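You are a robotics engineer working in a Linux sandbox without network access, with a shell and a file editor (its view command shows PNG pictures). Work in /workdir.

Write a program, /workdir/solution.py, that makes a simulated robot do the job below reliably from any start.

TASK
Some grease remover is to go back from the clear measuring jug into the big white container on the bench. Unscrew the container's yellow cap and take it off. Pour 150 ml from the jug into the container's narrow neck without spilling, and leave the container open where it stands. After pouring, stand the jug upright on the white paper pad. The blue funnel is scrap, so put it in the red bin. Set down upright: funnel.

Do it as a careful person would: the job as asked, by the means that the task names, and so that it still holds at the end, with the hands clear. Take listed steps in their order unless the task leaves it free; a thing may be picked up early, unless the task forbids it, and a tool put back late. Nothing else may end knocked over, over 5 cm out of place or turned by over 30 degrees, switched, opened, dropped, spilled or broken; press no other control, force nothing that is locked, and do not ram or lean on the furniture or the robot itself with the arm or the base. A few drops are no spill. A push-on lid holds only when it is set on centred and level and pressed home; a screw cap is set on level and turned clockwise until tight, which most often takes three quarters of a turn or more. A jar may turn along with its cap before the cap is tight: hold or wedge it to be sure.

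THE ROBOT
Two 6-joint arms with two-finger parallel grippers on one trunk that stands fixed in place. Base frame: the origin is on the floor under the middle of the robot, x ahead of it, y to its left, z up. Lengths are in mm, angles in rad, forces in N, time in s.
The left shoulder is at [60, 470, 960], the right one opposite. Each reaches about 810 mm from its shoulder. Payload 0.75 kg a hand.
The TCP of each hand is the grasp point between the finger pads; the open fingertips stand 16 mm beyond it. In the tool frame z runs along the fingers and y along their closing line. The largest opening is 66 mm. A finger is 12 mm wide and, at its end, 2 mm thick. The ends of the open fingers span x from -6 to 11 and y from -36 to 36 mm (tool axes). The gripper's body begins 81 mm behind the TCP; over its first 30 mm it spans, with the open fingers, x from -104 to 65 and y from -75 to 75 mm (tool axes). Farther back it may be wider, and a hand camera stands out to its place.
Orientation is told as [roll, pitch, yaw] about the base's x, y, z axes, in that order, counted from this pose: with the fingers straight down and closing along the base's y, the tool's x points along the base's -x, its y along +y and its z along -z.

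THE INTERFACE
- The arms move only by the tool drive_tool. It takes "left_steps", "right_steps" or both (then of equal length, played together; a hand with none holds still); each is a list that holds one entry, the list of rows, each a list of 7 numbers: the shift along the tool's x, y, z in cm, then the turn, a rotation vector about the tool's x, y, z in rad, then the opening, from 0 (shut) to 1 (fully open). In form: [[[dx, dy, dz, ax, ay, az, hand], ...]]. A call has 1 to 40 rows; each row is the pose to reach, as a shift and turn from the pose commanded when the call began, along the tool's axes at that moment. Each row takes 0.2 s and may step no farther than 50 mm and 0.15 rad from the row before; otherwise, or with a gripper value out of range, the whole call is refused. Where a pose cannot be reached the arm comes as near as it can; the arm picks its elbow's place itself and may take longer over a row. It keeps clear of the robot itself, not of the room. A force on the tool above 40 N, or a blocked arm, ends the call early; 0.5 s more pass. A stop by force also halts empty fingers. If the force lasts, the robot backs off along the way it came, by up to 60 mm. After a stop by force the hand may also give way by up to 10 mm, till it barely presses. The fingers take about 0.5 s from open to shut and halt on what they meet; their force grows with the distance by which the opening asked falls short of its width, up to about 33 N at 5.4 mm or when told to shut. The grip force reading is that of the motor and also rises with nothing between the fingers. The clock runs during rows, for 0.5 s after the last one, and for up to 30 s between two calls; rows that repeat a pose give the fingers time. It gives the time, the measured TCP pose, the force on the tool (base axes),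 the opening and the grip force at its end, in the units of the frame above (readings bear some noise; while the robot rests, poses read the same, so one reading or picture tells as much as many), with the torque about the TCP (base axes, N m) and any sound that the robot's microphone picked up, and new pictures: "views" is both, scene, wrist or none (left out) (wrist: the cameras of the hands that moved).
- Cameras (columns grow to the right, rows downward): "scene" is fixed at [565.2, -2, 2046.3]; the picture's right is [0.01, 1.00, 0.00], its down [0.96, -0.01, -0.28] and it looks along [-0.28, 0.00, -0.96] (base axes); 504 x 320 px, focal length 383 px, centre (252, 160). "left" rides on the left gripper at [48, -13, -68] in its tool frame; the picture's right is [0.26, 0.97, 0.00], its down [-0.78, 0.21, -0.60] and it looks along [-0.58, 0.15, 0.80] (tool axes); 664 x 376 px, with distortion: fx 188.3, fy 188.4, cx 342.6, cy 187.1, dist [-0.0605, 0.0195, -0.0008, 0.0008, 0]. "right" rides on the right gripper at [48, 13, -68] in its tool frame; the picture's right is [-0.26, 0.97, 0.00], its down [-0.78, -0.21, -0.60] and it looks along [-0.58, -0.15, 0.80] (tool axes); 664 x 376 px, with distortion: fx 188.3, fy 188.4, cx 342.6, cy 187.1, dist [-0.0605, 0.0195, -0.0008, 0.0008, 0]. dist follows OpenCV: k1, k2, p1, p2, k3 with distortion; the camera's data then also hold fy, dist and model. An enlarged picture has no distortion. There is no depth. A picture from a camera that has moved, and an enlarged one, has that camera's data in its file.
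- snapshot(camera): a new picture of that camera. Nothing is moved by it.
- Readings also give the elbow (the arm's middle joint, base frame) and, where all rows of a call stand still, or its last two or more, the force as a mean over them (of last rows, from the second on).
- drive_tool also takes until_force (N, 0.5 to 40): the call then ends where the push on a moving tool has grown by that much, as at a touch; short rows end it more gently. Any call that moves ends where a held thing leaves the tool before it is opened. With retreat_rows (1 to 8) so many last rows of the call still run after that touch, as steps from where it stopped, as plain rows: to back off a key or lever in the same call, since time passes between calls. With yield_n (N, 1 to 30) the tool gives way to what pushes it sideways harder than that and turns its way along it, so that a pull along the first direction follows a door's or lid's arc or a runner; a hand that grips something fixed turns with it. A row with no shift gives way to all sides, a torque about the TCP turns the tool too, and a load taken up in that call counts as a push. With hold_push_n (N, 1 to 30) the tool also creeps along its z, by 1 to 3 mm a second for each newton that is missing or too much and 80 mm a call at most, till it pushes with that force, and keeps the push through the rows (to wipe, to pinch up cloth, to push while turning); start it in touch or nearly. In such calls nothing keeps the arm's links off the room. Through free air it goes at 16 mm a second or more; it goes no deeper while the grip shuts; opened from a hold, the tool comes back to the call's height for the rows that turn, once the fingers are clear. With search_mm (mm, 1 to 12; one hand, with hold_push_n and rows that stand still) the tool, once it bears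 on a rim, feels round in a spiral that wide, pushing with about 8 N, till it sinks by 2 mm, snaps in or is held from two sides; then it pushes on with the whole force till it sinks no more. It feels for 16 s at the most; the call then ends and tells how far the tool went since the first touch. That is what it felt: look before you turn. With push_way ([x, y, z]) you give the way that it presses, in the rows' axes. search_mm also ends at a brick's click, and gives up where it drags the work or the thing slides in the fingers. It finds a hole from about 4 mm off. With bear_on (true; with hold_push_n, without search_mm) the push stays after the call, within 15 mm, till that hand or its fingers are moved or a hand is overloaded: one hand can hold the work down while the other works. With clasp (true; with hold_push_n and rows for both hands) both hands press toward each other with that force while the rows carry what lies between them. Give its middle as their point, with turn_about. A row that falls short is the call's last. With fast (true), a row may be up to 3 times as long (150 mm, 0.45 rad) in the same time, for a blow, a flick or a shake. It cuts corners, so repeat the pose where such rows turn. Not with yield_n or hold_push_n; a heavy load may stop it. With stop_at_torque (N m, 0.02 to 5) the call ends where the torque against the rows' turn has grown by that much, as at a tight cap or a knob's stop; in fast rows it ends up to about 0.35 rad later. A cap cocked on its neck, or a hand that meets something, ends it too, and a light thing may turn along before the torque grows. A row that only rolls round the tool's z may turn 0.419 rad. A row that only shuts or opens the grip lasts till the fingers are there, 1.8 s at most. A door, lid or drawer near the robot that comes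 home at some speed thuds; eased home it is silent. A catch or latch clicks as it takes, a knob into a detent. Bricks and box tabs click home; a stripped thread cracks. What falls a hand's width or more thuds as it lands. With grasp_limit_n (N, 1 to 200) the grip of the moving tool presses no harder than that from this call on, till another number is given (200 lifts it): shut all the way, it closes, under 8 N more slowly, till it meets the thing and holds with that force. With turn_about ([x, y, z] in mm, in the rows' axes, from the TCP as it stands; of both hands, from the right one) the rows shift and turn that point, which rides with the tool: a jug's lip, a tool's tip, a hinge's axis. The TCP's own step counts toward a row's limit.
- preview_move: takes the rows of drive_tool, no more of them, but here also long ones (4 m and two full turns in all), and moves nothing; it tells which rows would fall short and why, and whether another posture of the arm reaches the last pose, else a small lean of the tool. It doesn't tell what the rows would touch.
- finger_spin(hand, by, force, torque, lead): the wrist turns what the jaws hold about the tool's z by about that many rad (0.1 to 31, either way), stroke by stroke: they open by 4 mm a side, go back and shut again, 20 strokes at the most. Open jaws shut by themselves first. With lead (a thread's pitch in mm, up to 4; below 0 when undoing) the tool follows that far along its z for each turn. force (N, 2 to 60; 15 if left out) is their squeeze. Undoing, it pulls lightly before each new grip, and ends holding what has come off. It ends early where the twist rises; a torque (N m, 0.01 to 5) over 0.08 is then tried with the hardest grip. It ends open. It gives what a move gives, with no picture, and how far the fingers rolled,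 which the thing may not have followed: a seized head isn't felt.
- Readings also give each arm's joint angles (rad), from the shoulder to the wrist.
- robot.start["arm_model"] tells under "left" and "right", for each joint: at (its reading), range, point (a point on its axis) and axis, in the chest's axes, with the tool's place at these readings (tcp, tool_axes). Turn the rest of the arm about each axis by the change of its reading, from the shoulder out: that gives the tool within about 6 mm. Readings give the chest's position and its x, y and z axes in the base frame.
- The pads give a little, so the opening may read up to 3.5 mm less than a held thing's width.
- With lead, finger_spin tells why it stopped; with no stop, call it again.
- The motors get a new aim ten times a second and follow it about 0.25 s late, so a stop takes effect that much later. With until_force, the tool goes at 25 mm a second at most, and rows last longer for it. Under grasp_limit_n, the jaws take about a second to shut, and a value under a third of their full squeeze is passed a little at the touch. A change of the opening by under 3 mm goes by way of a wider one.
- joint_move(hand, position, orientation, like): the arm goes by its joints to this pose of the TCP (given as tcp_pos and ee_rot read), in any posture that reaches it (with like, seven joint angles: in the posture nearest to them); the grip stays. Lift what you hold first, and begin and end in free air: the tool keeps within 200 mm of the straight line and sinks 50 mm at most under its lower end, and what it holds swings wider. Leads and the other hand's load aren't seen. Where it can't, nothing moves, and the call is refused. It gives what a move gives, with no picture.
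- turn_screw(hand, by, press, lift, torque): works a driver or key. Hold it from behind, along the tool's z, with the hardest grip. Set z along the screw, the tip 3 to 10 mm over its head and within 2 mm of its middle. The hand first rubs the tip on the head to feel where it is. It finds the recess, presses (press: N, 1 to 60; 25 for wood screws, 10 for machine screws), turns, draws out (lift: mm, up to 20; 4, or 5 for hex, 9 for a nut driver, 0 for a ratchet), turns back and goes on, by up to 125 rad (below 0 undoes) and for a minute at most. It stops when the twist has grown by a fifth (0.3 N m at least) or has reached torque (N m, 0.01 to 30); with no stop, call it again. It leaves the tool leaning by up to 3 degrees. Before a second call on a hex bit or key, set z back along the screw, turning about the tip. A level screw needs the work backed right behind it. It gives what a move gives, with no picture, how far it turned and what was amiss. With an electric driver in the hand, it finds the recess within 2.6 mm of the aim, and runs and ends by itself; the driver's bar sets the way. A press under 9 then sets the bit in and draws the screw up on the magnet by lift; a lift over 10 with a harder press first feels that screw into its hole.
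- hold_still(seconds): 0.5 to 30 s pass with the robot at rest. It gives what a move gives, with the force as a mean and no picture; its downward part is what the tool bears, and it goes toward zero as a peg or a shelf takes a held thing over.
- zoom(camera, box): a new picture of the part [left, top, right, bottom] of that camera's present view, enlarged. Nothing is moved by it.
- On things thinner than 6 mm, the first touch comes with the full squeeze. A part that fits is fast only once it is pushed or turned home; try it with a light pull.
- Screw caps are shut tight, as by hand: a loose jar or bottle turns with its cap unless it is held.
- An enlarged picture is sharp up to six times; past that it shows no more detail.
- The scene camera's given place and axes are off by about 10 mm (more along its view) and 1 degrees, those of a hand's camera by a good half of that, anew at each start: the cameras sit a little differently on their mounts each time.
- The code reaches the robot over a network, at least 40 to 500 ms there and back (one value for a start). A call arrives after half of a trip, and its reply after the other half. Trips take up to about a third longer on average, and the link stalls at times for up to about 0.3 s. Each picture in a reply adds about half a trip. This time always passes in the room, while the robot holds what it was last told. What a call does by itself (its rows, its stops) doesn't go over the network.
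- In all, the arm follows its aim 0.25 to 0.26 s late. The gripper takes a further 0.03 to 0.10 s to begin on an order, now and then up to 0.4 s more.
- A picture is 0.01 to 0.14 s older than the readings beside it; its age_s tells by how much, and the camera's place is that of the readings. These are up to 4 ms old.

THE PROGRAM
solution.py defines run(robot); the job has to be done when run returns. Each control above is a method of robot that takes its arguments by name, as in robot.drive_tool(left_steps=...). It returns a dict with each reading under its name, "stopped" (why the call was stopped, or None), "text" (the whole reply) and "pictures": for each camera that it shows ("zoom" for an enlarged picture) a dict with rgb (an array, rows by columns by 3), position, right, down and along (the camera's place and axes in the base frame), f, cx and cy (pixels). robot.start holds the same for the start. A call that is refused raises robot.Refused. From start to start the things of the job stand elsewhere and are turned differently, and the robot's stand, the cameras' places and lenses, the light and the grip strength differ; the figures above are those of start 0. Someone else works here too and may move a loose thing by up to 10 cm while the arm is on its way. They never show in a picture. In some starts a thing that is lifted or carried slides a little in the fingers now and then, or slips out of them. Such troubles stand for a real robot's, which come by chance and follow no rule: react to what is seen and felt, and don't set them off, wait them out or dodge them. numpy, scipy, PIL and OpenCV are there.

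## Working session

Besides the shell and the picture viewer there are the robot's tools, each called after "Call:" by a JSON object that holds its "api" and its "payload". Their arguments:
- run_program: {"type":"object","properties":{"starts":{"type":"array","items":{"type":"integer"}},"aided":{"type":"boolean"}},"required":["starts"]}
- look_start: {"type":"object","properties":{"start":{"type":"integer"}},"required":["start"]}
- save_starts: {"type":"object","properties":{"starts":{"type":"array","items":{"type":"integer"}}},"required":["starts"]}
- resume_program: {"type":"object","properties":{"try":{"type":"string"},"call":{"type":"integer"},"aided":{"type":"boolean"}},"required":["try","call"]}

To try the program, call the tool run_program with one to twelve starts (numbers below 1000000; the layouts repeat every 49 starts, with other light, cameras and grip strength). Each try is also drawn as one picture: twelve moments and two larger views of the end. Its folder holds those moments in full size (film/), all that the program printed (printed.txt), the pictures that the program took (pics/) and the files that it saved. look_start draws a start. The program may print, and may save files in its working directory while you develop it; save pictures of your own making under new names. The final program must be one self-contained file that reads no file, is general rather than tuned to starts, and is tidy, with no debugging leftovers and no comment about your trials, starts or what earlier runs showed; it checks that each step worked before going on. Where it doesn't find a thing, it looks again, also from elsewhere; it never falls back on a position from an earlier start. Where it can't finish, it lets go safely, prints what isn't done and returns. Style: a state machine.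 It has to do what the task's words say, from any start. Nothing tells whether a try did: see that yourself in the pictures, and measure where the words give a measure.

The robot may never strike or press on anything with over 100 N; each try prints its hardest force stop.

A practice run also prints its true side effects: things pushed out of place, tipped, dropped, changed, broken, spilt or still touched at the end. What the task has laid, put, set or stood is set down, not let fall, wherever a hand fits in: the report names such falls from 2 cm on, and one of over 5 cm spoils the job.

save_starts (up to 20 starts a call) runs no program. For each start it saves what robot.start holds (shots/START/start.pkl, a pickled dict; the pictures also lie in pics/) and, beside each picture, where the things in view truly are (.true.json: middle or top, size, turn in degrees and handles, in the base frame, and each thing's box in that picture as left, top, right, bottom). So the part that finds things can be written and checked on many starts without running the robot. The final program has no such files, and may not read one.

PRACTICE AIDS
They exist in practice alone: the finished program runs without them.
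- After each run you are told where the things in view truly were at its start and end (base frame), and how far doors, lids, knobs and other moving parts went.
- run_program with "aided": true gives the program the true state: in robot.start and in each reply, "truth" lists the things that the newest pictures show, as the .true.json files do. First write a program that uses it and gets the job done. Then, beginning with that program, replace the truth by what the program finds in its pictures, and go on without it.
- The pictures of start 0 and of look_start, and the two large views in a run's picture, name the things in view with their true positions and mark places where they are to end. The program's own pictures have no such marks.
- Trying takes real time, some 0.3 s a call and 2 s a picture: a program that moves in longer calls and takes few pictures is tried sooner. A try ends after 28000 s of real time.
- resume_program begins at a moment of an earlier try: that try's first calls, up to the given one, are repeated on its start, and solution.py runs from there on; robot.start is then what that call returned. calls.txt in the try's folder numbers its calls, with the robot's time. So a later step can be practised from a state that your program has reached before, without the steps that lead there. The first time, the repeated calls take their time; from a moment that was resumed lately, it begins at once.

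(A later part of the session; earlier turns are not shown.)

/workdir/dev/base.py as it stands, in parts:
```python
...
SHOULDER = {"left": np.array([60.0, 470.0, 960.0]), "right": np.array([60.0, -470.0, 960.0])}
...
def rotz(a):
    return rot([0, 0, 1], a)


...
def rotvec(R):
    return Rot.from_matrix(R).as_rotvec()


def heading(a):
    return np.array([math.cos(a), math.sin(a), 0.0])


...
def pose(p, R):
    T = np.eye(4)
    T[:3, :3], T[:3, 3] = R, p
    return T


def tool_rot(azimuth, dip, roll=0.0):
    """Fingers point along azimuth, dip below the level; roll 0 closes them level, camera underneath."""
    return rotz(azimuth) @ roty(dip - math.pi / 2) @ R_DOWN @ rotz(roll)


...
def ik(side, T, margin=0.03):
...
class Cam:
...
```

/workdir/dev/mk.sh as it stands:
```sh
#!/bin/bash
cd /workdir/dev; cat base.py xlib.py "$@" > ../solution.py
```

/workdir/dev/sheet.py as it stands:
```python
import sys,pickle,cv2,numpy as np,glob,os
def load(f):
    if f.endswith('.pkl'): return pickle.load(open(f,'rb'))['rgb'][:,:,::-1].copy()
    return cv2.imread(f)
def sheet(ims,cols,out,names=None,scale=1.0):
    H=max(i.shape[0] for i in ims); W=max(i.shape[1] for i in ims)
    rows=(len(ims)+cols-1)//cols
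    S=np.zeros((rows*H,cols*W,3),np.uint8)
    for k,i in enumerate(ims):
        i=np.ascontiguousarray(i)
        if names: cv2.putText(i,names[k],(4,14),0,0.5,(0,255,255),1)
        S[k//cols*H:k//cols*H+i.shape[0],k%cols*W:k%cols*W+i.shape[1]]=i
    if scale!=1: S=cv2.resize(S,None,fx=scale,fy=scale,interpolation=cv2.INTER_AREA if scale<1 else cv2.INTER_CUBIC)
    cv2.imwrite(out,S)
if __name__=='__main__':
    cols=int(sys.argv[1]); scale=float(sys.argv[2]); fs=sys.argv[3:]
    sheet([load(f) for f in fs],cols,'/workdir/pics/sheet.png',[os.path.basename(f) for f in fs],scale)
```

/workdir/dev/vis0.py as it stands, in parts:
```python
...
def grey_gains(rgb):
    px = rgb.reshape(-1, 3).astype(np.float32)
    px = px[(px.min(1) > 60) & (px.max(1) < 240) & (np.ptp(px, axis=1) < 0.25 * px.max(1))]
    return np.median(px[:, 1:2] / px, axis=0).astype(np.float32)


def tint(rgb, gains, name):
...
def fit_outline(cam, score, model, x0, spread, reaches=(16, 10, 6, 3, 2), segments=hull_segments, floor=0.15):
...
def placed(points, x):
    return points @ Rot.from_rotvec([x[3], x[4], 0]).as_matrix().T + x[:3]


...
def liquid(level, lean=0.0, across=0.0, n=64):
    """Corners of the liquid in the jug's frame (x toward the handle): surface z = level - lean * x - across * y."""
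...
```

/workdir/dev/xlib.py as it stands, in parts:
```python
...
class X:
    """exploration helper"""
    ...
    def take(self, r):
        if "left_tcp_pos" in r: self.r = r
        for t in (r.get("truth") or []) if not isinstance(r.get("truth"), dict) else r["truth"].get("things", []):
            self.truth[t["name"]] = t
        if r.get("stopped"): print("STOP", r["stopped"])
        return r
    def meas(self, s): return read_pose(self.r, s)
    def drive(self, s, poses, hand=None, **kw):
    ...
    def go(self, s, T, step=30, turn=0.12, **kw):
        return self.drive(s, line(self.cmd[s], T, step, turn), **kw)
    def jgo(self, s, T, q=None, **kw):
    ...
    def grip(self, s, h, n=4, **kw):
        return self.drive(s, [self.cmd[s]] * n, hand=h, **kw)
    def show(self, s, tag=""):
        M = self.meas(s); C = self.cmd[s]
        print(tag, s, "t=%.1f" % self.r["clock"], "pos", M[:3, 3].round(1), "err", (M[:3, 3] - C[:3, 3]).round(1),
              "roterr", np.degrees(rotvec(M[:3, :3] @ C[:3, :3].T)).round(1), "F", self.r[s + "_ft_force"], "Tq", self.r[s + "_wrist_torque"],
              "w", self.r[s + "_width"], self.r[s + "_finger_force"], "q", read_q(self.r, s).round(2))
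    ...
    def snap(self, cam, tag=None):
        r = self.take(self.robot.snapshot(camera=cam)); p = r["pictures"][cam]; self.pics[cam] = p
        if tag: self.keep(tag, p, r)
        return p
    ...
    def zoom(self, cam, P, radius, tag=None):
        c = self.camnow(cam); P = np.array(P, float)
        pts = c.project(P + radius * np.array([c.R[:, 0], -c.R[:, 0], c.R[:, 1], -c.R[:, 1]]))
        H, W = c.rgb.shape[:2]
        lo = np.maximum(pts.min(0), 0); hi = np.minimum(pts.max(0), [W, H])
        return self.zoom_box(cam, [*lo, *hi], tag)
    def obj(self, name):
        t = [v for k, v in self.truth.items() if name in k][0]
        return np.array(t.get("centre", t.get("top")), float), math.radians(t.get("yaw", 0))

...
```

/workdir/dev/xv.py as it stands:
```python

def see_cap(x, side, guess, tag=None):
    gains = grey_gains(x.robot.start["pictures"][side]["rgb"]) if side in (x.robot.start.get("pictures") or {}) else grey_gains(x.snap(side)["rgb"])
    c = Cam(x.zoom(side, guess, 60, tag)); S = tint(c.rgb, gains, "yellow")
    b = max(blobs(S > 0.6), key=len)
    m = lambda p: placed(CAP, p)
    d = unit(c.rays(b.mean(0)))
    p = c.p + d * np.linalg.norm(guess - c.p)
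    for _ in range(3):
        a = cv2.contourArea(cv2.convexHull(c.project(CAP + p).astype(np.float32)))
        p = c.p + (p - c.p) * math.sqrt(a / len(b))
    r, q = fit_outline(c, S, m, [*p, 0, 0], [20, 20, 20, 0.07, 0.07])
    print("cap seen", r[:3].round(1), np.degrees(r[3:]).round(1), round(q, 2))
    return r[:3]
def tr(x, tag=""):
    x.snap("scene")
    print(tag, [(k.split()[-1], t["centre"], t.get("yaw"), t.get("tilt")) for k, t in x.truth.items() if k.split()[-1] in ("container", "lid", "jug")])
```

View /workdir/pics/sheet.png

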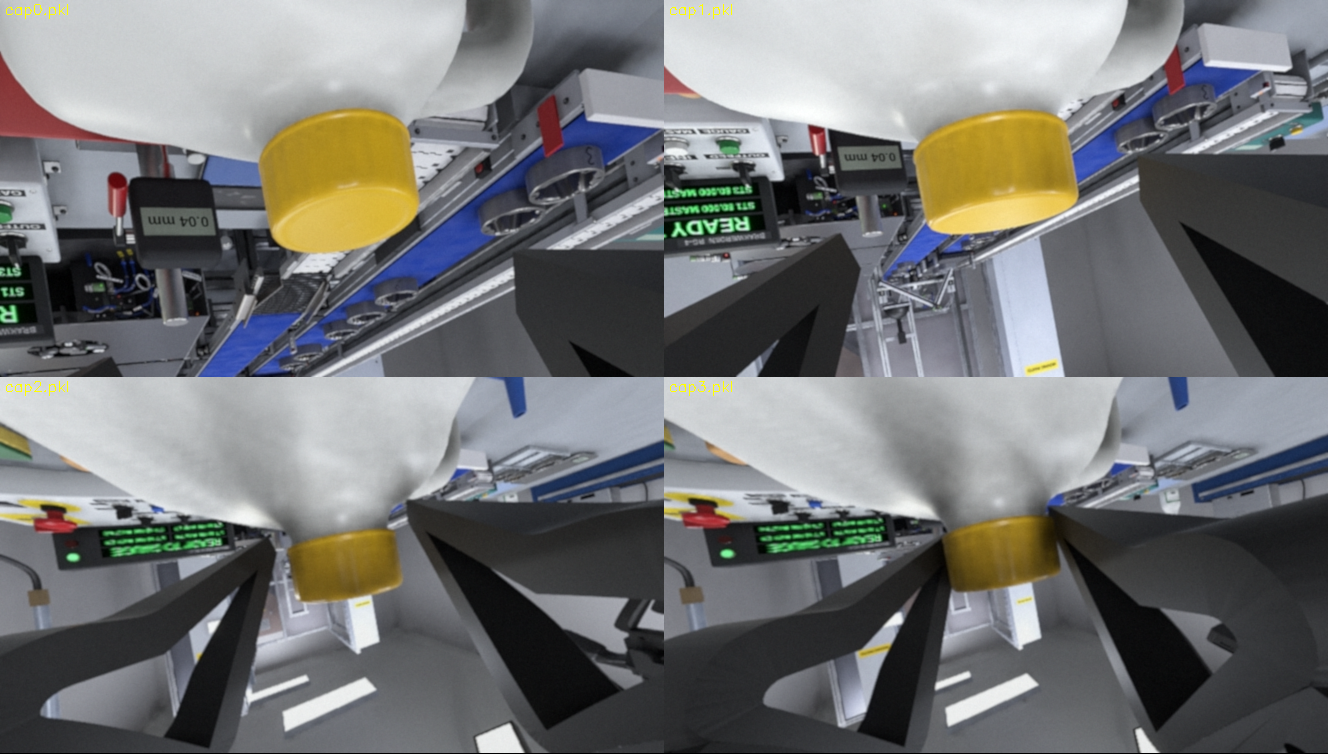

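View /workdir/runs/007_start2/film.png

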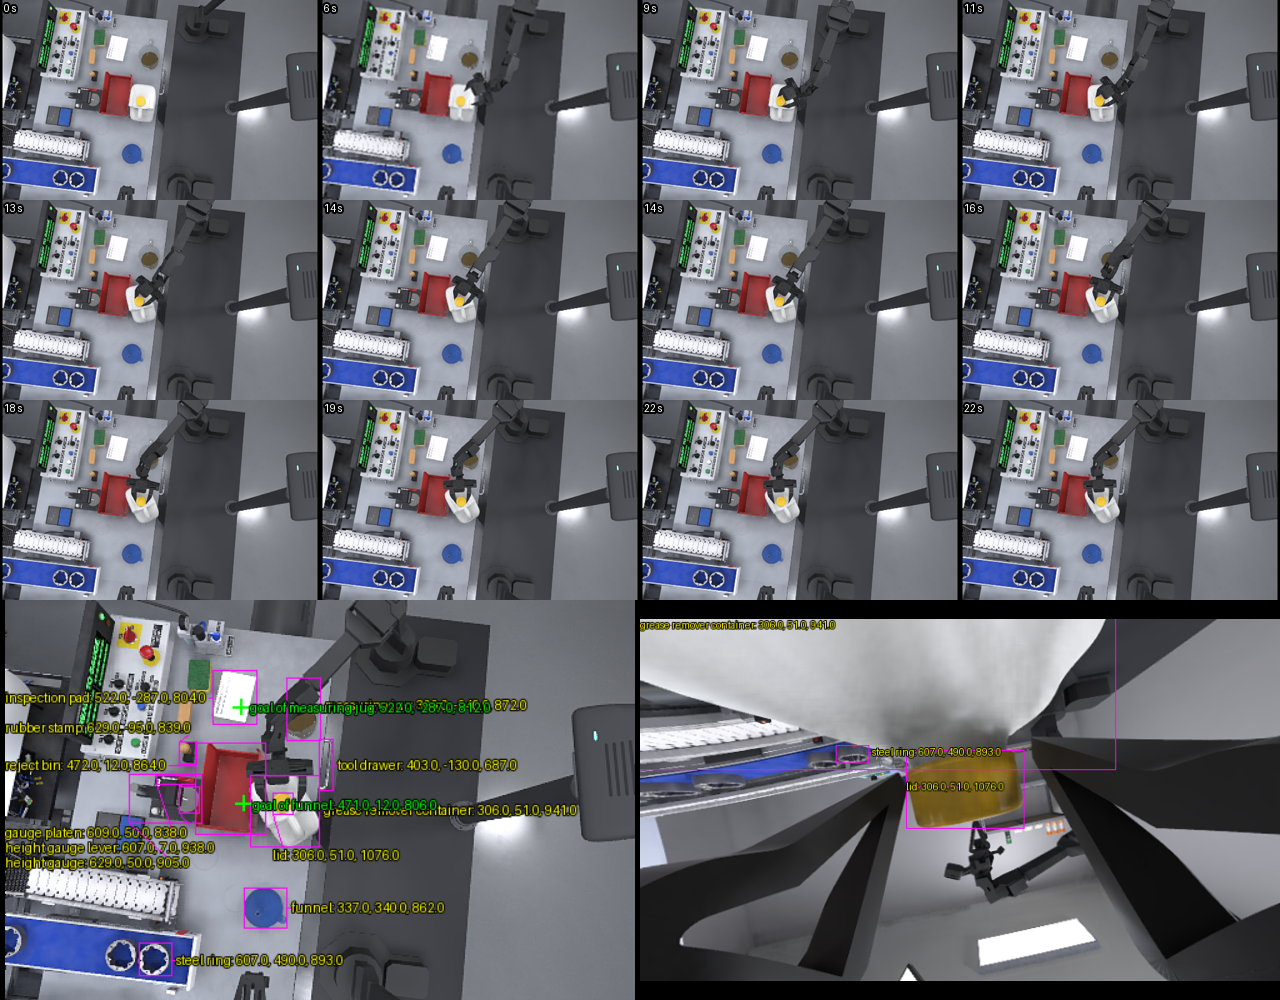

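```bash
cd /workdir/dev; cat >> xv.py <<'EOF'
def settle(x, s, T, n=3, tol=1.2, **kw):
    for _ in range(n):
        M = x.meas(s); e = T[:3, 3] - M[:3, 3]; w = rotvec(T[:3, :3] @ M[:3, :3].T)
        if np.linalg.norm(e) < tol and np.linalg.norm(w) < 0.012: break
        C = x.cmd[s]
        x.go(s, pose(C[:3, 3] + e, Rot.from_rotvec(w).as_matrix() @ C[:3, :3]), **kw)
EOF
cat > e5.py <<'EOF'

def run(robot):
    x = X(robot)
    cap, cy = x.obj("lid"); s = "right"; h = "left"
    R = tool_rot(cy + math.pi, math.radians(25))
    bar = cap + 77 * heading(cy) - [0, 0, 85]
    x.jgo(h, pose(bar - 110 * R[:, 2] + [0, 0, 20], R)); x.show(h)
    g = see_cap(x, h, cap, "h0"); x.snap(h, "h1")
    bar = g + 77 * heading(cy) - [0, 0, 85]
    x.go(h, pose(bar - 40 * R[:, 2], R)); x.go(h, pose(bar, R), step=15); settle(x, h, pose(bar, R)); x.show(h); x.snap(h, "h2")
    x.grip(h, 0.0); x.show(h)
    az0 = math.atan2(*(cap - SHOULDER[s])[1::-1]); dip = math.radians(42)
    R = tool_rot(az0 - 0.7, dip)
    x.jgo(s, pose(cap - 70 * R[:, 2] + [0, 0, 20], R)); x.show(s)
    g = see_cap(x, s, cap, "cap0") + [0, 0, 3]
    for k in range(6):
        x.go(s, pose(g, R), step=15); settle(x, s, pose(g, R)); x.show(s)
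        x.grip(s, 0.0); x.show(s)
        C = x.cmd[s]
        x.drive(s, [pose(C[:3, 3] + [0, 0, 0.1 * j], rotz(0.07 * j) @ C[:3, :3]) for j in range(1, 21)]); x.show(s); tr(x, k)
        x.grip(s, 1.0)
        C = x.cmd[s]
        x.drive(s, [pose(C[:3, 3] + [0, 0, 3], rotz(-0.14 * j) @ C[:3, :3]) for j in range(1, 11)]); x.show(s); tr(x, "back")
        g = see_cap(x, s, g, "cap%d" % (k + 1)) + [0, 0, 3]
EOF
./mk.sh vis0.py xv.py e5.py
```

```text
(no output)
```

Call:
{"api": "run_program", "payload": {"starts": [2], "aided": true}}

```text
start 2: the program ran to its end; ended at 99 s after 67 calls; force stops 0; side effects: degreaser is still touched; picture: runs/008_start2/film.png
truly, at the start (base frame, mm): grease remover container middle [309.0, 50.0, 941.0], turned 90.0 degrees; measuring jug middle [309.0, -240.0, 872.0], turned -90.0 degrees; inspection pad middle [522.0, -287.0, 804.0], turned -95.0 degrees; funnel middle [337.0, 340.0, 862.0], turned 154.0 degrees; reject bin top [464.0, 10.0, 804.0], turned 0.0 degrees; steel ring middle [607.0, 490.0, 893.0], turned -20.0 degrees; air valve middle [592.0, -450.0, 860.0], turned to 0.0 degrees (shut 0.0, open 90.0); lid middle [309.0, 50.0, 1075.0], turned 90.0 degrees
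truly, at the end (base frame, mm): grease remover container middle [307.0, 48.0, 941.0], turned 94.0 degrees; measuring jug middle [309.0, -240.0, 872.0], turned -90.0 degrees; inspection pad middle [522.0, -287.0, 804.0], turned -95.0 degrees; funnel middle [337.0, 340.0, 862.0], turned 154.0 degrees; reject bin top [464.0, 10.0, 804.0], turned 0.0 degrees; lid middle [307.0, 48.0, 1078.0], turned -143.0 degrees; reject bin middle [464.0, 10.0, 862.0], turned 0.0 degrees; height gauge lever middle [607.0, 7.0, 938.0], turned to -0.0 degrees (shut 0.0, open 60.0); gauge platen middle [609.0, 50.0, 838.0], slid to -0.0 (shut 0.0, open 55.0); height gauge middle [629.0, 50.0, 905.0], turned -90.0 degrees; tool drawer middle [403.0, -130.0, 687.0], slid to 0.0 (shut 0.0, open 360.0); rubber stamp middle [629.0, -95.0, 839.0], turned -90.0 degrees
truly, parts that move: air valve turns from 0 (shut) to 90 (open) degrees: 0 at the start, 0 to 0 on the way, 0 at the end; height gauge lever turns from 0 (shut) to 60 (open) degrees: -0 at the start, -0 to -0 on the way, -0 at the end; gauge platen slides from 0 (shut) to 55 (open) mm: -0 at the start, -0 to -0 on the way, -0 at the end; height gauge zero button slides from 0 (shut) to 4 (open) mm: -0 at the start, -0 to -0 on the way, -0 at the end; tool drawer slides from 0 (shut) to 360 (open) mm: 0 at the start, 0 to 0 on the way, 0 at the end
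 ('lid', [306.0, 48.0, 1081.0], 58.0, 1)]
 right t=71.5 pos [ 302.2   46.7 1081.3] err [ 0.2 -1.9 -4.6] roterr [-0.9 -0.1  0. ] F [-2.8, -16.0, -3.8] Tq [0.11, 0.08, 0.08] w 66.0 0.1 q [ 1.34  0.39  1.17 -0.72  1.12  1.08]
back [('container', [307.0, 48.0, 941.0], 94.0, 0), ('jug', [309.0, -240.0, 872.0], -90.0, 0), ('lid', [307.0, 48.0, 1078.0], 57.0, 0)]
cap seen [ 302.7   48.6 1078.3] [ 1.4 -2.5] 0.94
 right t=72.6 pos [ 302.6   48.  1081.3] err [-0.1 -0.6 -0. ] roterr [-0.2 -0.3 -0.2] F [1.2, 3.5, 7.3] Tq [-0.26, 0.19, -0.2] w 66.0 0.1 q [ 1.34  0.39  1.18 -0.73  1.11  1.1 ]
 right t=74.2 pos [ 301.5   49.5 1080.4] err [-1.2  0.9 -0.9] roterr [-0.2 -0.5 -0.1] F [-1.4, 1.9, 5.7] Tq [-0.2, 0.05, -0.23] w 45.9 33.0 q [ 1.35  0.4   1.18 -0.73  1.1   1.1 ]
 right t=78.8 pos [ 306.1   45.6 1077.1] err [ 3.4 -3.  -6.2] roterr [-1.  -0.3 -0.6] F [-12.6, -19.2, -6.7] Tq [0.05, -0.22, -0.21] w 45.9 33.3 q [ 0.93  0.39  1.19  0.69  1.09 -1.07]
4 [('container', [307.0, 48.0, 941.0], 94.0, 0), ('jug', [309.0, -240.0, 872.0], -90.0, 0), ('lid', [306.0, 48.0, 1084.0], 137.0, 1)]
 right t=83.7 pos [ 303.1   46.5 1080.8] err [ 0.4 -2.1 -5.5] roterr [-0.9 -0.1  0.3] F [-3.7, -20.2, -7.6] Tq [0.17, 0.05, 0.16] w 66.0 0.1 q [ 1.34  0.39  1.18 -0.72  1.11  1.08]
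back [('container', [307.0, 48.0, 941.0], 94.0, 0), ('jug', [309.0, -240.0, 872.0], -90.0, 0), ('lid', [307.0, 48.0, 1078.0], 137.0, 0)]
cap seen [ 302.4   48.6 1078.3] [ 1.5 -2.5] 0.96
 right t=87.1 pos [ 301.4   49.9 1078.1] err [-0.8  1.2 -8.7] roterr [-1.3 -0.  -0.2] F [-3.4, -10.4, -5.8] Tq [0.2, -0.11, 0.19] w 66.0 0.1 q [ 1.34  0.4   1.18 -0.72  1.1   1.09]
 right t=88.7 pos [ 302.5   49.8 1079.4] err [ 0.3  1.1 -7.4] roterr [-1.5 -0.6  0. ] F [1.3, 11.2, 8.5] Tq [-0.4, 0.13, -0.29] w 46.2 32.5 q [ 1.34  0.4   1.18 -0.73  1.1   1.09]
 right t=93.3 pos [ 306.3   45.7 1081.8] err [ 4.1 -3.  -7. ] roterr [-1.1 -0.5 -0.8] F [-12.4, -15.9, -8.2] Tq [0.06, -0.24, -0.23] w 46.2 32.8 q [ 0.92  0.39  1.17  0.7   1.11 -1.05]
5 [('container', [307.0, 48.0, 941.0], 94.0, 0), ('jug', [309.0, -240.0, 872.0], -90.0, 0), ('lid', [307.0, 48.0, 1089.0], -143.0, 3)]
 right t=98.8 pos [ 302.5   47.3 1085.5] err [ 0.3 -1.4 -6.3] roterr [-0.9 -0.1  0.5] F [-3.2, -20.6, -7.1] Tq [0.16, 0.06, 0.17] w 66.0 0.0 q [ 1.34  0.38  1.18 -0.71  1.1   1.08]
back [('container', [307.0, 48.0, 941.0], 94.0, 0), ('jug', [309.0, -240.0, 872.0], -90.0, 0), ('lid', [307.0, 48.0, 1078.0], -143.0, 0)]
cap seen [ 302.5   48.8 1078.2] [ 1.4 -2.1] 1.0
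```

```bash
cd /workdir/runs/008_start2; sed -e 's/roterr \[[^]]*\]//; s/ q \[.*//; s/(.jug.[^)]*)//' printed.txt | cut -c1-170;  python3 /workdir/dev/sheet.py 2 0.9 h1.pkl h2.pkl cap2.pkl cap6.pkl
```

```text
 left t=5.0 pos [ 308.5  228.5 1059. ] err [-0.5  1.8  2.5]  F [2.9, 1.3, 5.9] Tq [-0.02, 0.17, -0.41] w 66.0 0.0
cap seen [ 302.4   41.8 1079.2] [-4.5 -1.4] 0.89
 left t=8.4 pos [303.  118.5 993.7] err [-1.3  4.2 -2.8]  F [-9.2, 7.8, 0.4] Tq [0.09, 0.0, -0.09] w 66.0 0.0
 left t=10.3 pos [305.5 118.4 993.9] err [ 1.2  4.1 -2.6]  F [-9.5, 8.4, 0.1] Tq [0.06, -0.26, 0.63] w 20.8 33.6
 right t=14.9 pos [ 262.1   25.3 1135.9] err [ 0.5 -3.3 -5.9]  F [-2.5, -18.6, -8.9] Tq [-0.25, 0.21, -0.2] w 66.0 0.1
cap seen [ 303.9   51.6 1076.7] [ 1.3 -1.9] 0.82
 right t=19.2 pos [ 306.3   52.1 1072.9] err [  3.9   3.  -19.4]  F [2.6, 4.0, -2.5] Tq [0.23, -0.12, 0.19] w 66.0 0.0
 right t=20.8 pos [ 304.4   52.4 1078.8] err [  2.    3.3 -13.5]  F [-0.1, -1.8, 0.4] Tq [0.05, -0.53, -0.03] w 46.9 32.8
 right t=25.4 pos [ 304.7   47.8 1072.6] err [  2.3  -1.3 -21.7]  F [-14.9, -17.5, -16.9] Tq [0.05, -0.73, -0.25] w 46.5 32.0
0 [('container', [306.0, 48.0, 942.0], 94.0, 0), , ('lid', [306.0, 47.0, 1077.0], 173.0, 0)]
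 right t=30.5 pos [ 302.1   47.4 1091.5] err [-0.3 -1.7 -5.8]  F [-3.3, -21.0, -7.9] Tq [0.17, 0.07, 0.2] w 66.0 0.1
back [('container', [306.0, 48.0, 941.0], 94.0, 0), , ('lid', [306.0, 48.0, 1076.0], 173.0, 0)]
cap seen [ 301.    49.1 1076. ] [ 1.8 -2.1] 0.9
 right t=31.7 pos [ 300.9   48.5 1079.6] err [-0.1 -0.6  0.6]  F [1.9, 3.1, 8.0] Tq [-0.25, 0.16, -0.16] w 66.0 0.0
 right t=33.3 pos [ 299.7   49.4 1079.3] err [-1.3  0.3  0.3]  F [-2.6, -3.3, 3.9] Tq [-0.25, -0.02, -0.25] w 46.5 32.9
 right t=37.9 pos [ 306.    45.2 1073. ] err [ 5.  -3.9 -8. ]  F [-11.3, -15.4, -7.8] Tq [-0.31, -0.03, -0.28] w 45.5 30.2
1 [('container', [306.0, 48.0, 941.0], 94.0, 0), , ('lid', [306.0, 48.0, 1077.0], -102.0, 0)]
 right t=43.2 pos [ 301.5   47.3 1078.1] err [ 0.5 -1.8 -5.9]  F [-3.8, -20.5, -7.3] Tq [0.23, -0.04, 0.21] w 65.7 0.0
back [('container', [306.0, 48.0, 941.0], 94.0, 0), , ('lid', [306.0, 48.0, 1077.0], -103.0, 0)]
cap seen [ 301.6   48.6 1077.3] [ 1.5 -2.3] 0.97
 right t=46.7 pos [ 301.6   49.4 1077.3] err [-0.9  1.  -8.3]  F [-2.0, -4.2, -1.7] Tq [-0.29, -0.06, -0.19] w 65.7 0.0
 right t=48.6 pos [ 302.2   49.7 1079.3] err [-0.3  1.3 -6.3]  F [-1.5, -7.4, -0.1] Tq [-0.42, -0.36, 0.0] w 45.9 32.7
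 right t=53.2 pos [ 306.2   46.2 1073. ] err [  3.7  -2.2 -14.6]  F [-12.6, -15.7, -7.1] Tq [-0.1, -0.59, -0.24] w 45.5 32.3
2 [('container', [307.0, 48.0, 941.0], 94.0, 0), , ('lid', [307.0, 48.0, 1078.0], -21.0, 0)]
 right t=58.3 pos [ 302.1   46.7 1084.6] err [-0.4 -1.7 -6. ]  F [-4.3, -20.5, -7.4] Tq [0.15, 0.11, 0.13] w 65.7 0.0
back [('container', [307.0, 48.0, 941.0], 94.0, 0), , ('lid', [307.0, 48.0, 1078.0], -22.0, 0)]
cap seen [ 302.    48.6 1077.9] [ 1.2 -2.2] 1.0
 right t=59.4 pos [ 302.6   48.1 1081.4] err [ 0.6 -0.5  0.5]  F [1.0, 3.9, 7.5] Tq [-0.2, 0.16, -0.17] w 65.7 0.0
 right t=61.2 pos [ 301.3   49.4 1081.1] err [-0.7  0.8  0.2]  F [-1.5, -8.4, 0.0] Tq [0.28, 0.05, 0.13] w 45.9 33.1
 right t=65.8 pos [ 305.5   44.5 1076.2] err [ 3.5 -4.1 -6.7]  F [-12.3, -17.2, -6.7] Tq [0.06, -0.25, -0.25] w 45.9 33.0
3 [('container', [307.0, 48.0, 941.0], 94.0, 0), , ('lid', [306.0, 48.0, 1081.0], 58.0, 1)]
 right t=71.5 pos [ 302.2   46.7 1081.3] err [ 0.2 -1.9 -4.6]  F [-2.8, -16.0, -3.8] Tq [0.11, 0.08, 0.08] w 66.0 0.1
back [('container', [307.0, 48.0, 941.0], 94.0, 0), , ('lid', [307.0, 48.0, 1078.0], 57.0, 0)]
cap seen [ 302.7   48.6 1078.3] [ 1.4 -2.5] 0.94
 right t=72.6 pos [ 302.6   48.  1081.3] err [-0.1 -0.6 -0. ]  F [1.2, 3.5, 7.3] Tq [-0.26, 0.19, -0.2] w 66.0 0.1
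 right t=74.2 pos [ 301.5   49.5 1080.4] err [-1.2  0.9 -0.9]  F [-1.4, 1.9, 5.7] Tq [-0.2, 0.05, -0.23] w 45.9 33.0
 right t=78.8 pos [ 306.1   45.6 1077.1] err [ 3.4 -3.  -6.2]  F [-12.6, -19.2, -6.7] Tq [0.05, -0.22, -0.21] w 45.9 33.3
4 [('container', [307.0, 48.0, 941.0], 94.0, 0), , ('lid', [306.0, 48.0, 1084.0], 137.0, 1)]
 right t=83.7 pos [ 303.1   46.5 1080.8] err [ 0.4 -2.1 -5.5]  F [-3.7, -20.2, -7.6] Tq [0.17, 0.05, 0.16] w 66.0 0.1
back [('container', [307.0, 48.0, 941.0], 94.0, 0), , ('lid', [307.0, 48.0, 1078.0], 137.0, 0)]
cap seen [ 302.4   48.6 1078.3] [ 1.5 -2.5] 0.96
 right t=87.1 pos [ 301.4   49.9 1078.1] err [-0.8  1.2 -8.7]  F [-3.4, -10.4, -5.8] Tq [0.2, -0.11, 0.19] w 66.0 0.1
 right t=88.7 pos [ 302.5   49.8 1079.4] err [ 0.3  1.1 -7.4]  F [1.3, 11.2, 8.5] Tq [-0.4, 0.13, -0.29] w 46.2 32.5
 right t=93.3 pos [ 306.3   45.7 1081.8] err [ 4.1 -3.  -7. ]  F [-12.4, -15.9, -8.2] Tq [0.06, -0.24, -0.23] w 46.2 32.8
5 [('container', [307.0, 48.0, 941.0], 94.0, 0), , ('lid', [307.0, 48.0, 1089.0], -143.0, 3)]
 right t=98.8 pos [ 302.5   47.3 1085.5] err [ 0.3 -1.4 -6.3]  F [-3.2, -20.6, -7.1] Tq [0.16, 0.06, 0.17] w 66.0 0.0
back [('container', [307.0, 48.0, 941.0], 94.0, 0), , ('lid', [307.0, 48.0, 1078.0], -143.0, 0)]
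cap seen [ 302.5   48.8 1078.2] [ 1.4 -2.1] 1.0
```

View /workdir/pics/sheet.png

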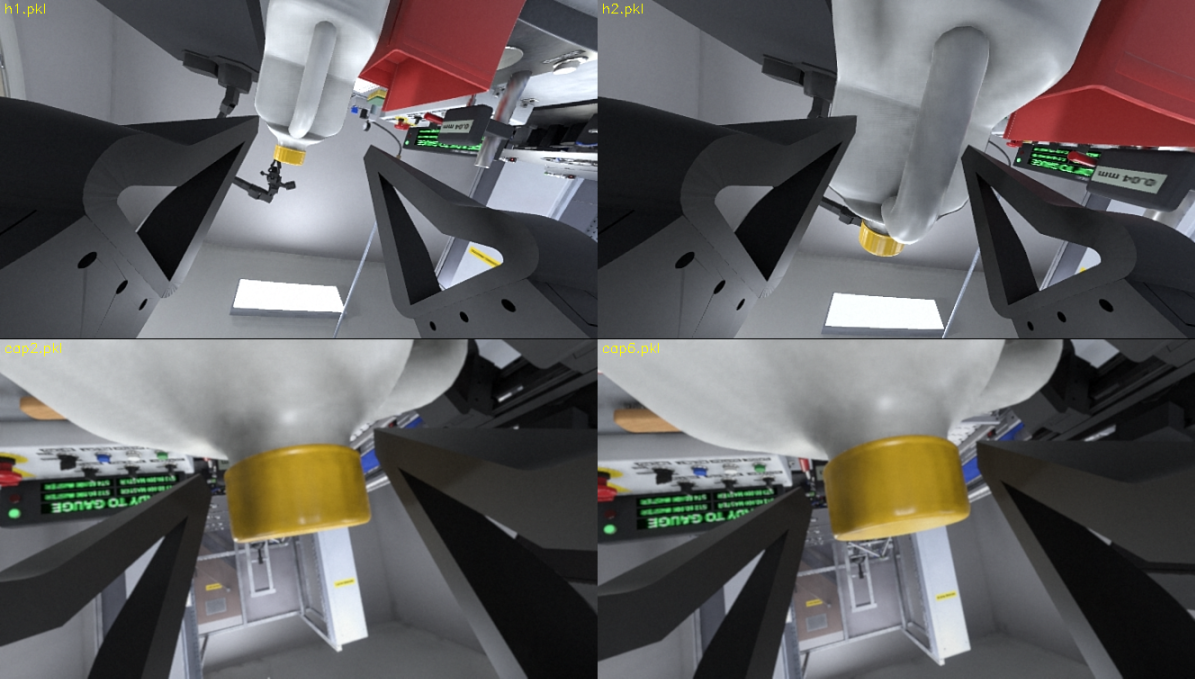

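```bash
cd /workdir/dev; cat > e6.py <<'EOF'

def run(robot):
    x = X(robot); s = "right"
    R = tool_rot(0.42, math.radians(42)); p = np.array([300, 40, 1180.0])
    x.jgo(s, pose(p + [0, 0, 40], R)); x.go(s, pose(p, R), step=15)
    def sh(tag):
        M = x.meas(s); print(tag, "t%.1f" % x.r["clock"], (x.cmd[s][:3, 3] - p).round(1), (M[:3, 3] - p).round(1), np.degrees(rotvec(M[:3, :3] @ R.T)).round(1), x.r[s + "_ft_force"])
    sh("arrive")
    x.take(robot.hold_still(seconds=2)); sh("hold")
    for k in (3, 6, 9, 12, 15, 12, 9, 6, 3, 0):
        x.go(s, pose(p + [0, 0, k], R)); sh("z")
    x.take(robot.hold_still(seconds=2)); sh("hold")
    for k in (3, 6, 9, 6, 3, 0):
        x.drive(s, [pose(p + k * heading(2.0), R)] * 3); sh("side")
    for amp in (10, 6):
        for d in ([0, 0, 1], [0, 0, -1]):
            x.go(s, pose(p + 20 * np.array(d), R))
            P = [pose(p + amp * 0.7 ** (j // 2) * (-1) ** (j // 2) * np.array([-0.6, 0.3, 1]), R) for j in range(10)] + [pose(p, R)]
            x.drive(s, P); sh("dither %d" % amp)
EOF
./mk.sh vis0.py xv.py e6.py
```

```text
(no output)
```

Call:
{"api": "run_program", "payload": {"starts": [3]}}

```text
start 3: the program crashed; ended at 0 s after 0 calls; force stops 0; side effects: none; picture: runs/009_start3/film.png
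truly, at the start (base frame, mm): grease remover container middle [380.0, 0.0, 941.0], turned 90.0 degrees; measuring jug middle [395.0, -270.0, 872.0], turned 81.0 degrees; inspection pad middle [570.0, -256.0, 804.0], turned 0.0 degrees; funnel middle [400.0, 234.0, 862.0], turned 21.0 degrees; reject bin top [535.0, -40.0, 804.0], turned 0.0 degrees; steel ring middle [657.0, 440.0, 893.0], turned -20.0 degrees
truly, at the end (base frame, mm): grease remover container middle [380.0, 0.0, 941.0], turned 90.0 degrees; measuring jug middle [395.0, -270.0, 872.0], turned 81.0 degrees; inspection pad middle [570.0, -256.0, 804.0], turned 0.0 degrees; funnel middle [400.0, 234.0, 862.0], turned 21.0 degrees; reject bin top [535.0, -40.0, 804.0], turned 0.0 degrees; steel ring middle [657.0, 440.0, 893.0], turned -20.0 degrees
Traceback (most recent call last):
  File "solution.py", line 357, in run
    x.jgo(s, pose(p + [0, 0, 40], R)); x.go(s, pose(p, R), step=15)
    ~~~~~^^^^^^^^^^^^^^^^^^^^^^^^^^^^
  File "solution.py", line 181, in jgo
    q1 = min(ik(s, T), key=lambda a: np.abs(a - (q0 if q is None else q)).sum())
ValueError: min() iterable argument is empty
```

```bash
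cd /workdir/dev; sed -i 's/p = np.array(\[300, 40, 1180.0\])/p = np.array([260, -10, 1150.0])/; s/tool_rot(0.42,/tool_rot(0.6,/' e6.py; ./mk.sh vis0.py xv.py e6.py; python3 -c "
exec(open('base.py').read()); print(ik('right',pose([260,-10,1190],tool_rot(0.6,0.733))))"
```

```text
[array([ 1.36760346,  0.11261362,  1.21522701, -0.58562535,  1.20456937,
        0.80653072]), array([ 1.36760346,  0.11261362,  1.21522701,  2.5559673 , -1.20456937,
       -2.33506194])]
```

Call:
{"api": "run_program", "payload": {"starts": [3], "aided": true}}

```text
start 3: the program ran to its end; ended at 43 s after 28 calls; force stops 0; side effects: none; picture: runs/010_start3/film.png
truly, at the start (base frame, mm): grease remover container middle [380.0, 0.0, 941.0], turned 90.0 degrees; measuring jug middle [395.0, -270.0, 872.0], turned 81.0 degrees; inspection pad middle [570.0, -256.0, 804.0], turned 0.0 degrees; funnel middle [400.0, 234.0, 862.0], turned 21.0 degrees; reject bin top [535.0, -40.0, 804.0], turned 0.0 degrees; steel ring middle [657.0, 440.0, 893.0], turned -20.0 degrees
truly, at the end (base frame, mm): grease remover container middle [380.0, 0.0, 941.0], turned 90.0 degrees; measuring jug middle [395.0, -270.0, 872.0], turned 81.0 degrees; inspection pad middle [570.0, -256.0, 804.0], turned 0.0 degrees; funnel middle [400.0, 234.0, 862.0], turned 21.0 degrees; reject bin top [535.0, -40.0, 804.0], turned 0.0 degrees; lid middle [380.0, 0.0, 1075.0], turned 90.0 degrees; reject bin middle [535.0, -40.0, 862.0], turned 0.0 degrees; steel ring middle [657.0, 440.0, 893.0], turned -20.0 degrees
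arrive t5.7 [0. 0. 0.] [ -1.2   5.9 -10.7] [-1.9  0.  -0. ] [3.0, 14.9, 8.0]
hold t8.3 [0. 0. 0.] [ -1.3   5.6 -11.8] [-2.   0.   0.1] [2.3, 12.3, 6.2]
z t9.3 [0. 0. 3.] [ -1.3   5.5 -11.8] [-2.   0.   0.1] [1.3, 2.3, -2.8]
z t10.2 [0. 0. 6.] [-1.3  5.4 -9.2] [-2.1 -0.1  0.1] [-1.9, -5.0, -9.0]
z t11.1 [0. 0. 9.] [-1.3  4.9 -6.1] [-2.  -0.   0.2] [-2.2, -5.9, -8.3]
z t12.0 [ 0.  0. 12.] [-1.3  4.7 -3. ] [-2.  -0.   0.2] [-1.2, -6.5, -9.9]
z t12.9 [ 0.  0. 15.] [-0.8  4.7  1. ] [-1.9 -0.1  0.3] [-1.4, -9.1, -9.0]
z t13.8 [ 0.  0. 12.] [-0.6  4.6  2. ] [-1.8 -0.1  0.2] [0.7, 7.9, 4.6]
z t14.7 [0. 0. 9.] [-0.5  5.2 -0.4] [-1.6 -0.  -0. ] [2.3, 11.9, 8.8]
z t15.7 [0. 0. 6.] [-0.5  5.2 -3.8] [-1.6 -0.  -0. ] [2.8, 12.0, 8.7]
z t16.6 [0. 0. 3.] [-0.5  5.2 -8.4] [-1.8  0.1  0. ] [3.3, 14.0, 8.6]
z t17.5 [0. 0. 0.] [ -0.7   5.3 -12.6] [-1.9  0.  -0.1] [2.8, 14.4, 8.0]
hold t20.2 [0. 0. 0.] [ -0.8   5.1 -13. ] [-1.9  0.   0. ] [2.4, 11.3, 5.6]
side t21.6 [-1.2  2.7  0. ] [ -1.5   5.3 -12.7] [-1.9 -0.   0.1] [0.2, -8.7, -8.0]
side t22.9 [-2.5  5.5  0. ] [-3.   6.5 -9.4] [-1.4 -0.   0.2] [-1.3, -11.4, -8.6]
side t24.2 [-3.7  8.2  0. ] [-4.   7.4 -5.5] [-0.9 -0.2  0.2] [-3.1, -16.0, -9.3]
side t25.5 [-2.5  5.5  0. ] [-3.6  7.4 -5.5] [-0.9 -0.2  0.2] [-1.0, 3.8, 4.4]
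side t26.8 [-1.2  2.7  0. ] [-3.1  6.7 -8.7] [-1.3 -0.1  0. ] [0.5, 10.3, 7.0]
side t28.1 [0. 0. 0.] [ -0.8   4.9 -12.1] [-1.9 -0.1 -0. ] [1.2, 16.2, 6.8]
dither 10 t31.9 [0. 0. 0.] [ -1.4   4.3 -15.7] [-2.2  0.   0. ] [-1.9, -0.1, -4.3]
dither 10 t35.7 [0. 0. 0.] [ -1.1   3.8 -13. ] [-2.2 -0.1  0. ] [0.6, 6.5, 0.2]
dither 6 t39.5 [0. 0. 0.] [  0.2   3.1 -14.7] [-2.2  0.1  0.1] [-1.0, 6.2, 0.4]
dither 6 t43.3 [0. 0. 0.] [  0.    2.9 -13.3] [-2.1 -0.   0. ] [-0.2, -2.8, -6.0]
```

```bash
cd /workdir/runs/010_start3; head -12 printed.txt
```

```text
arrive t5.7 [0. 0. 0.] [ -1.2   5.9 -10.7] [-1.9  0.  -0. ] [3.0, 14.9, 8.0]
hold t8.3 [0. 0. 0.] [ -1.3   5.6 -11.8] [-2.   0.   0.1] [2.3, 12.3, 6.2]
z t9.3 [0. 0. 3.] [ -1.3   5.5 -11.8] [-2.   0.   0.1] [1.3, 2.3, -2.8]
z t10.2 [0. 0. 6.] [-1.3  5.4 -9.2] [-2.1 -0.1  0.1] [-1.9, -5.0, -9.0]
z t11.1 [0. 0. 9.] [-1.3  4.9 -6.1] [-2.  -0.   0.2] [-2.2, -5.9, -8.3]
z t12.0 [ 0.  0. 12.] [-1.3  4.7 -3. ] [-2.  -0.   0.2] [-1.2, -6.5, -9.9]
z t12.9 [ 0.  0. 15.] [-0.8  4.7  1. ] [-1.9 -0.1  0.3] [-1.4, -9.1, -9.0]
z t13.8 [ 0.  0. 12.] [-0.6  4.6  2. ] [-1.8 -0.1  0.2] [0.7, 7.9, 4.6]
z t14.7 [0. 0. 9.] [-0.5  5.2 -0.4] [-1.6 -0.  -0. ] [2.3, 11.9, 8.8]
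z t15.7 [0. 0. 6.] [-0.5  5.2 -3.8] [-1.6 -0.  -0. ] [2.8, 12.0, 8.7]
z t16.6 [0. 0. 3.] [-0.5  5.2 -8.4] [-1.8  0.1  0. ] [3.3, 14.0, 8.6]
z t17.5 [0. 0. 0.] [ -0.7   5.3 -12.6] [-1.9  0.  -0.1] [2.8, 14.4, 8.0]
```

```bash
cd /workdir/dev; python3 - <<'EOF'
s=open('xv.py').read()
s=s[:s.index('def settle')]+'''def settle(x, s, T, n=3, tol=1.2, **kw):
    for _ in range(n):
        e = T[:3, 3] - x.meas(s)[:3, 3]
        if np.linalg.norm(e) < tol: break
        C = x.cmd[s]
        x.go(s, pose(C[:3, 3] + e, C[:3, :3]), **kw)
def see_liquid(x, side, base, tag=None):
    gains = grey_gains(x.snap(side, tag and tag + "f")["rgb"])
    c = Cam(x.zoom(side, base + [0, 0, 30], 90, tag)); S = tint(c.rgb, gains, "brown")
    r, q = fit_outline(c, S, lambda p: placed(liquid(p[5]), p), [*base, 0, 0, 45], [20, 20, 10, 0.05, 0.05, 10], reaches=(40, 25, 16, 10, 6, 3, 2))
    print("liquid seen", r[:3].round(1), np.degrees(r[3:5]).round(1), r[5].round(1), round(q, 2))
    return r
'''
open('xv.py','w').write(s)
EOF
cat > e7.py <<'EOF'

def run(robot):
    x = X(robot); s = "right"; h = "left"
    x.hand[h] = 0.0
    x.snap("scene"); x.snap("right"); x.snap("left")
    R = x.cmd[s][:3, :3]; g = np.array([302.5, 48.8, 1081.0])
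    x.go(s, pose(g, R)); settle(x, s, pose(g, R)); x.grip(s, 0.0)
    x.go(s, pose(x.cmd[s][:3, 3] + [0, 0, 45], R), step=8); x.show(s); tr(x, "lifted")
    x.grip(h, 1.0); C = x.cmd[h]; x.go(h, pose(C[:3, 3] - 100 * C[:3, 2] + [0, 0, 40], C[:3, :3]))
    R = tool_rot(0.0, math.radians(42))
    x.jgo(s, pose([360, -400, 1100], R)); x.go(s, pose([360, -420, 830], R)); x.show(s)
    x.go(s, pose([360, -420, 812], R), step=3); x.show(s); tr(x, "down")
    x.grip(s, 1.0); x.go(s, pose([340, -420, 960], R)); tr(x, "let go")
    x.zoom("scene", [307, 48, 1083], 50, "s_neck")
    base = np.array([309, -226, 800.0])
    x.go(s, pose([250, -330, 960], tool_rot(0.0, math.radians(52)))); x.show(s)
    r = see_liquid(x, s, base, "liq0")
    R = tool_rot(0.0, math.radians(30)); bar = np.array([r[0], r[1] - 95, r[2] + 88])
    T = pose(bar - 45 * R[:, 2], R)
    x.go(s, T, hand=0.6); settle(x, s, T); x.show(s)
    x.snap(s, "pre"); x.zoom("scene", bar, 90, "s_pre")
    r = see_liquid(x, s, r[:3], "liq1")
EOF
./mk.sh vis0.py xv.py e7.py; sed -n 4,8p ../runs/008_start2/printed.txt | cut -c1-120
```

```text
 left t=10.3 pos [305.5 118.4 993.9] err [ 1.2  4.1 -2.6] roterr [ 1.  -0.3  0.2] F [-9.5, 8.4, 0.1] Tq [0.06, -0.26, 0.
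 right t=14.9 pos [ 262.1   25.3 1135.9] err [ 0.5 -3.3 -5.9] roterr [-1.4 -0.1 -0.2] F [-2.5, -18.6, -8.9] Tq [-0.25, 0
cap seen [ 303.9   51.6 1076.7] [ 1.3 -1.9] 0.82
 right t=19.2 pos [ 306.3   52.1 1072.9] err [  3.9   3.  -19.4] roterr [-2.1 -0.7  0.1] F [2.6, 4.0, -2.5] Tq [0.23, -0
 right t=20.8 pos [ 304.4   52.4 1078.8] err [  2.    3.3 -13.5] roterr [-2.  -0.9  0.6] F [-0.1, -1.8, 0.4] Tq [0.05, -
```

Call:
{"api": "resume_program", "payload": {"try": "008_start2", "call": 67, "aided": true}}

```text
start 2: the program ran to its end; ended at 128 s after 31 calls; force stops 0; side effects: none; picture: runs/011_start2/film.png
truly, at the start (base frame, mm): grease remover container middle [309.0, 50.0, 941.0], turned 90.0 degrees; measuring jug middle [309.0, -240.0, 872.0], turned -90.0 degrees; inspection pad middle [522.0, -287.0, 804.0], turned -95.0 degrees; funnel middle [337.0, 340.0, 862.0], turned 154.0 degrees; reject bin top [464.0, 10.0, 804.0], turned 0.0 degrees; steel ring middle [607.0, 490.0, 893.0], turned -20.0 degrees; air valve middle [592.0, -450.0, 860.0], turned to 0.0 degrees (shut 0.0, open 90.0); lid middle [309.0, 50.0, 1075.0], turned 90.0 degrees
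truly, at the end (base frame, mm): grease remover container middle [307.0, 48.0, 941.0], turned 94.0 degrees; measuring jug middle [309.0, -240.0, 872.0], turned -90.0 degrees; inspection pad middle [522.0, -287.0, 804.0], turned -95.0 degrees; funnel middle [337.0, 340.0, 862.0], turned 154.0 degrees; reject bin top [464.0, 10.0, 804.0], turned 0.0 degrees; lid middle [366.0, -431.0, 811.0], turned -171.0 degrees; tool drawer middle [403.0, -130.0, 687.0], slid to 0.0 (shut 0.0, open 360.0); reject bin middle [464.0, 10.0, 862.0], turned 0.0 degrees; air valve middle [592.0, -450.0, 860.0], turned to 0.0 degrees (shut 0.0, open 90.0); sponge middle [634.0, -335.0, 816.0]; height gauge lever middle [607.0, 7.0, 938.0], turned to -0.0 degrees (shut 0.0, open 60.0); nail brush middle [659.0, -210.0, 817.0], turned -88.0 degrees; gauge platen middle [609.0, 50.0, 838.0], slid to -0.0 (shut 0.0, open 55.0); height gauge middle [629.0, 50.0, 905.0], turned -90.0 degrees; rubber stamp middle [629.0, -95.0, 839.0], turned -90.0 degrees
truly, parts that move: air valve turns from 0 (shut) to 90 (open) degrees: 0 at the start, 0 to 0 on the way, 0 at the end; height gauge lever turns from 0 (shut) to 60 (open) degrees: -0 at the start, -0 to -0 on the way, -0 at the end; gauge platen slides from 0 (shut) to 55 (open) mm: -0 at the start, -0 to -0 on the way, -0 at the end; tool drawer slides from 0 (shut) to 360 (open) mm: 0 at the start, 0 to 0 on the way, 0 at the end; emergency stop button slides from 0 (shut) to 8 (open) mm: 0 at the start, 0 to 0 on the way, 0 at the end
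 right t=105.9 pos [ 302.1   47.  1119.3] err [ 0.2  0.1 -2. ] roterr [ 0.  -0.3 -0.3] F [-4.5, -19.6, -10.5] Tq [0.19, -0.14, 0.16] w 46.5 32.8 q [ 1.34  0.39  1.05 -0.69  1.2   1.01]
lifted [('container', [307.0, 48.0, 941.0], 94.0, 0), ('jug', [309.0, -240.0, 872.0], -90.0, 0), ('lid', [306.0, 46.0, 1119.0], -142.0, 1)]
 right t=115.4 pos [ 363.6 -412.3  833.8] err [3.6 7.7 3.8] roterr [ 1.2 -0.6 -0.2] F [4.0, 2.4, 7.2] Tq [0.0, 0.22, -0.05] w 46.5 32.6 q [ 0.35  0.08  2.79 -2.69  0.59  3.01]
 right t=117.1 pos [ 361.8 -413.1  817.5] err [1.8 6.9 5.5] roterr [ 0.9 -0.7 -0.6] F [-11.0, -6.2, 24.0] Tq [0.39, 0.5, 0.41] w 46.5 32.6 q [ 0.35  0.18  2.8  -2.72  0.69  3.07]
down [('container', [307.0, 48.0, 941.0], 94.0, 0), ('jug', [309.0, -240.0, 872.0], -90.0, 0), ('lid', [367.0, -423.0, 821.0], -169.0, 2)]
let go [('container', [307.0, 48.0, 941.0], 94.0, 0), ('jug', [309.0, -240.0, 872.0], -90.0, 0), ('lid', [366.0, -431.0, 811.0], -171.0, 0)]
 right t=123.8 pos [ 249.8 -330.1  957.6] err [-0.2 -0.1 -2.4] roterr [ 0.6 -0.3 -0.2] F [-3.0, -9.5, -4.8] Tq [0.1, -0.11, 0.21] w 65.3 0.1 q [ 1.13 -0.59  2.6  -0.75  0.95  1.53]
liquid seen [ 316.7 -217.5  796.2] [-0.3  1.5] 45.4 0.45
 right t=127.8 pos [ 277.5 -313.6  904.5] err [ 1.7  4.  -2.9] roterr [ 0.5  0.1 -0. ] F [5.6, 6.6, -7.7] Tq [0.12, 0.27, 0.27] w 39.6 0.1 q [ 1.29 -0.15  2.78 -1.52  0.98  2.54]
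liquid seen [ 314.2 -205.2  795.6] [2.3 0.8] 44.1 0.18
```

```bash
cd /workdir/runs/011_start2; python3 /workdir/dev/sheet.py 3 0.8 s_neck.pkl liq0f.pkl liq0.pkl s_pre.pkl pre.pkl liq1.pkl; tail -3 calls.txt
```

```text
96 128.0 s zoom
97 128.1 s snapshot
98 128.2 s zoom
```

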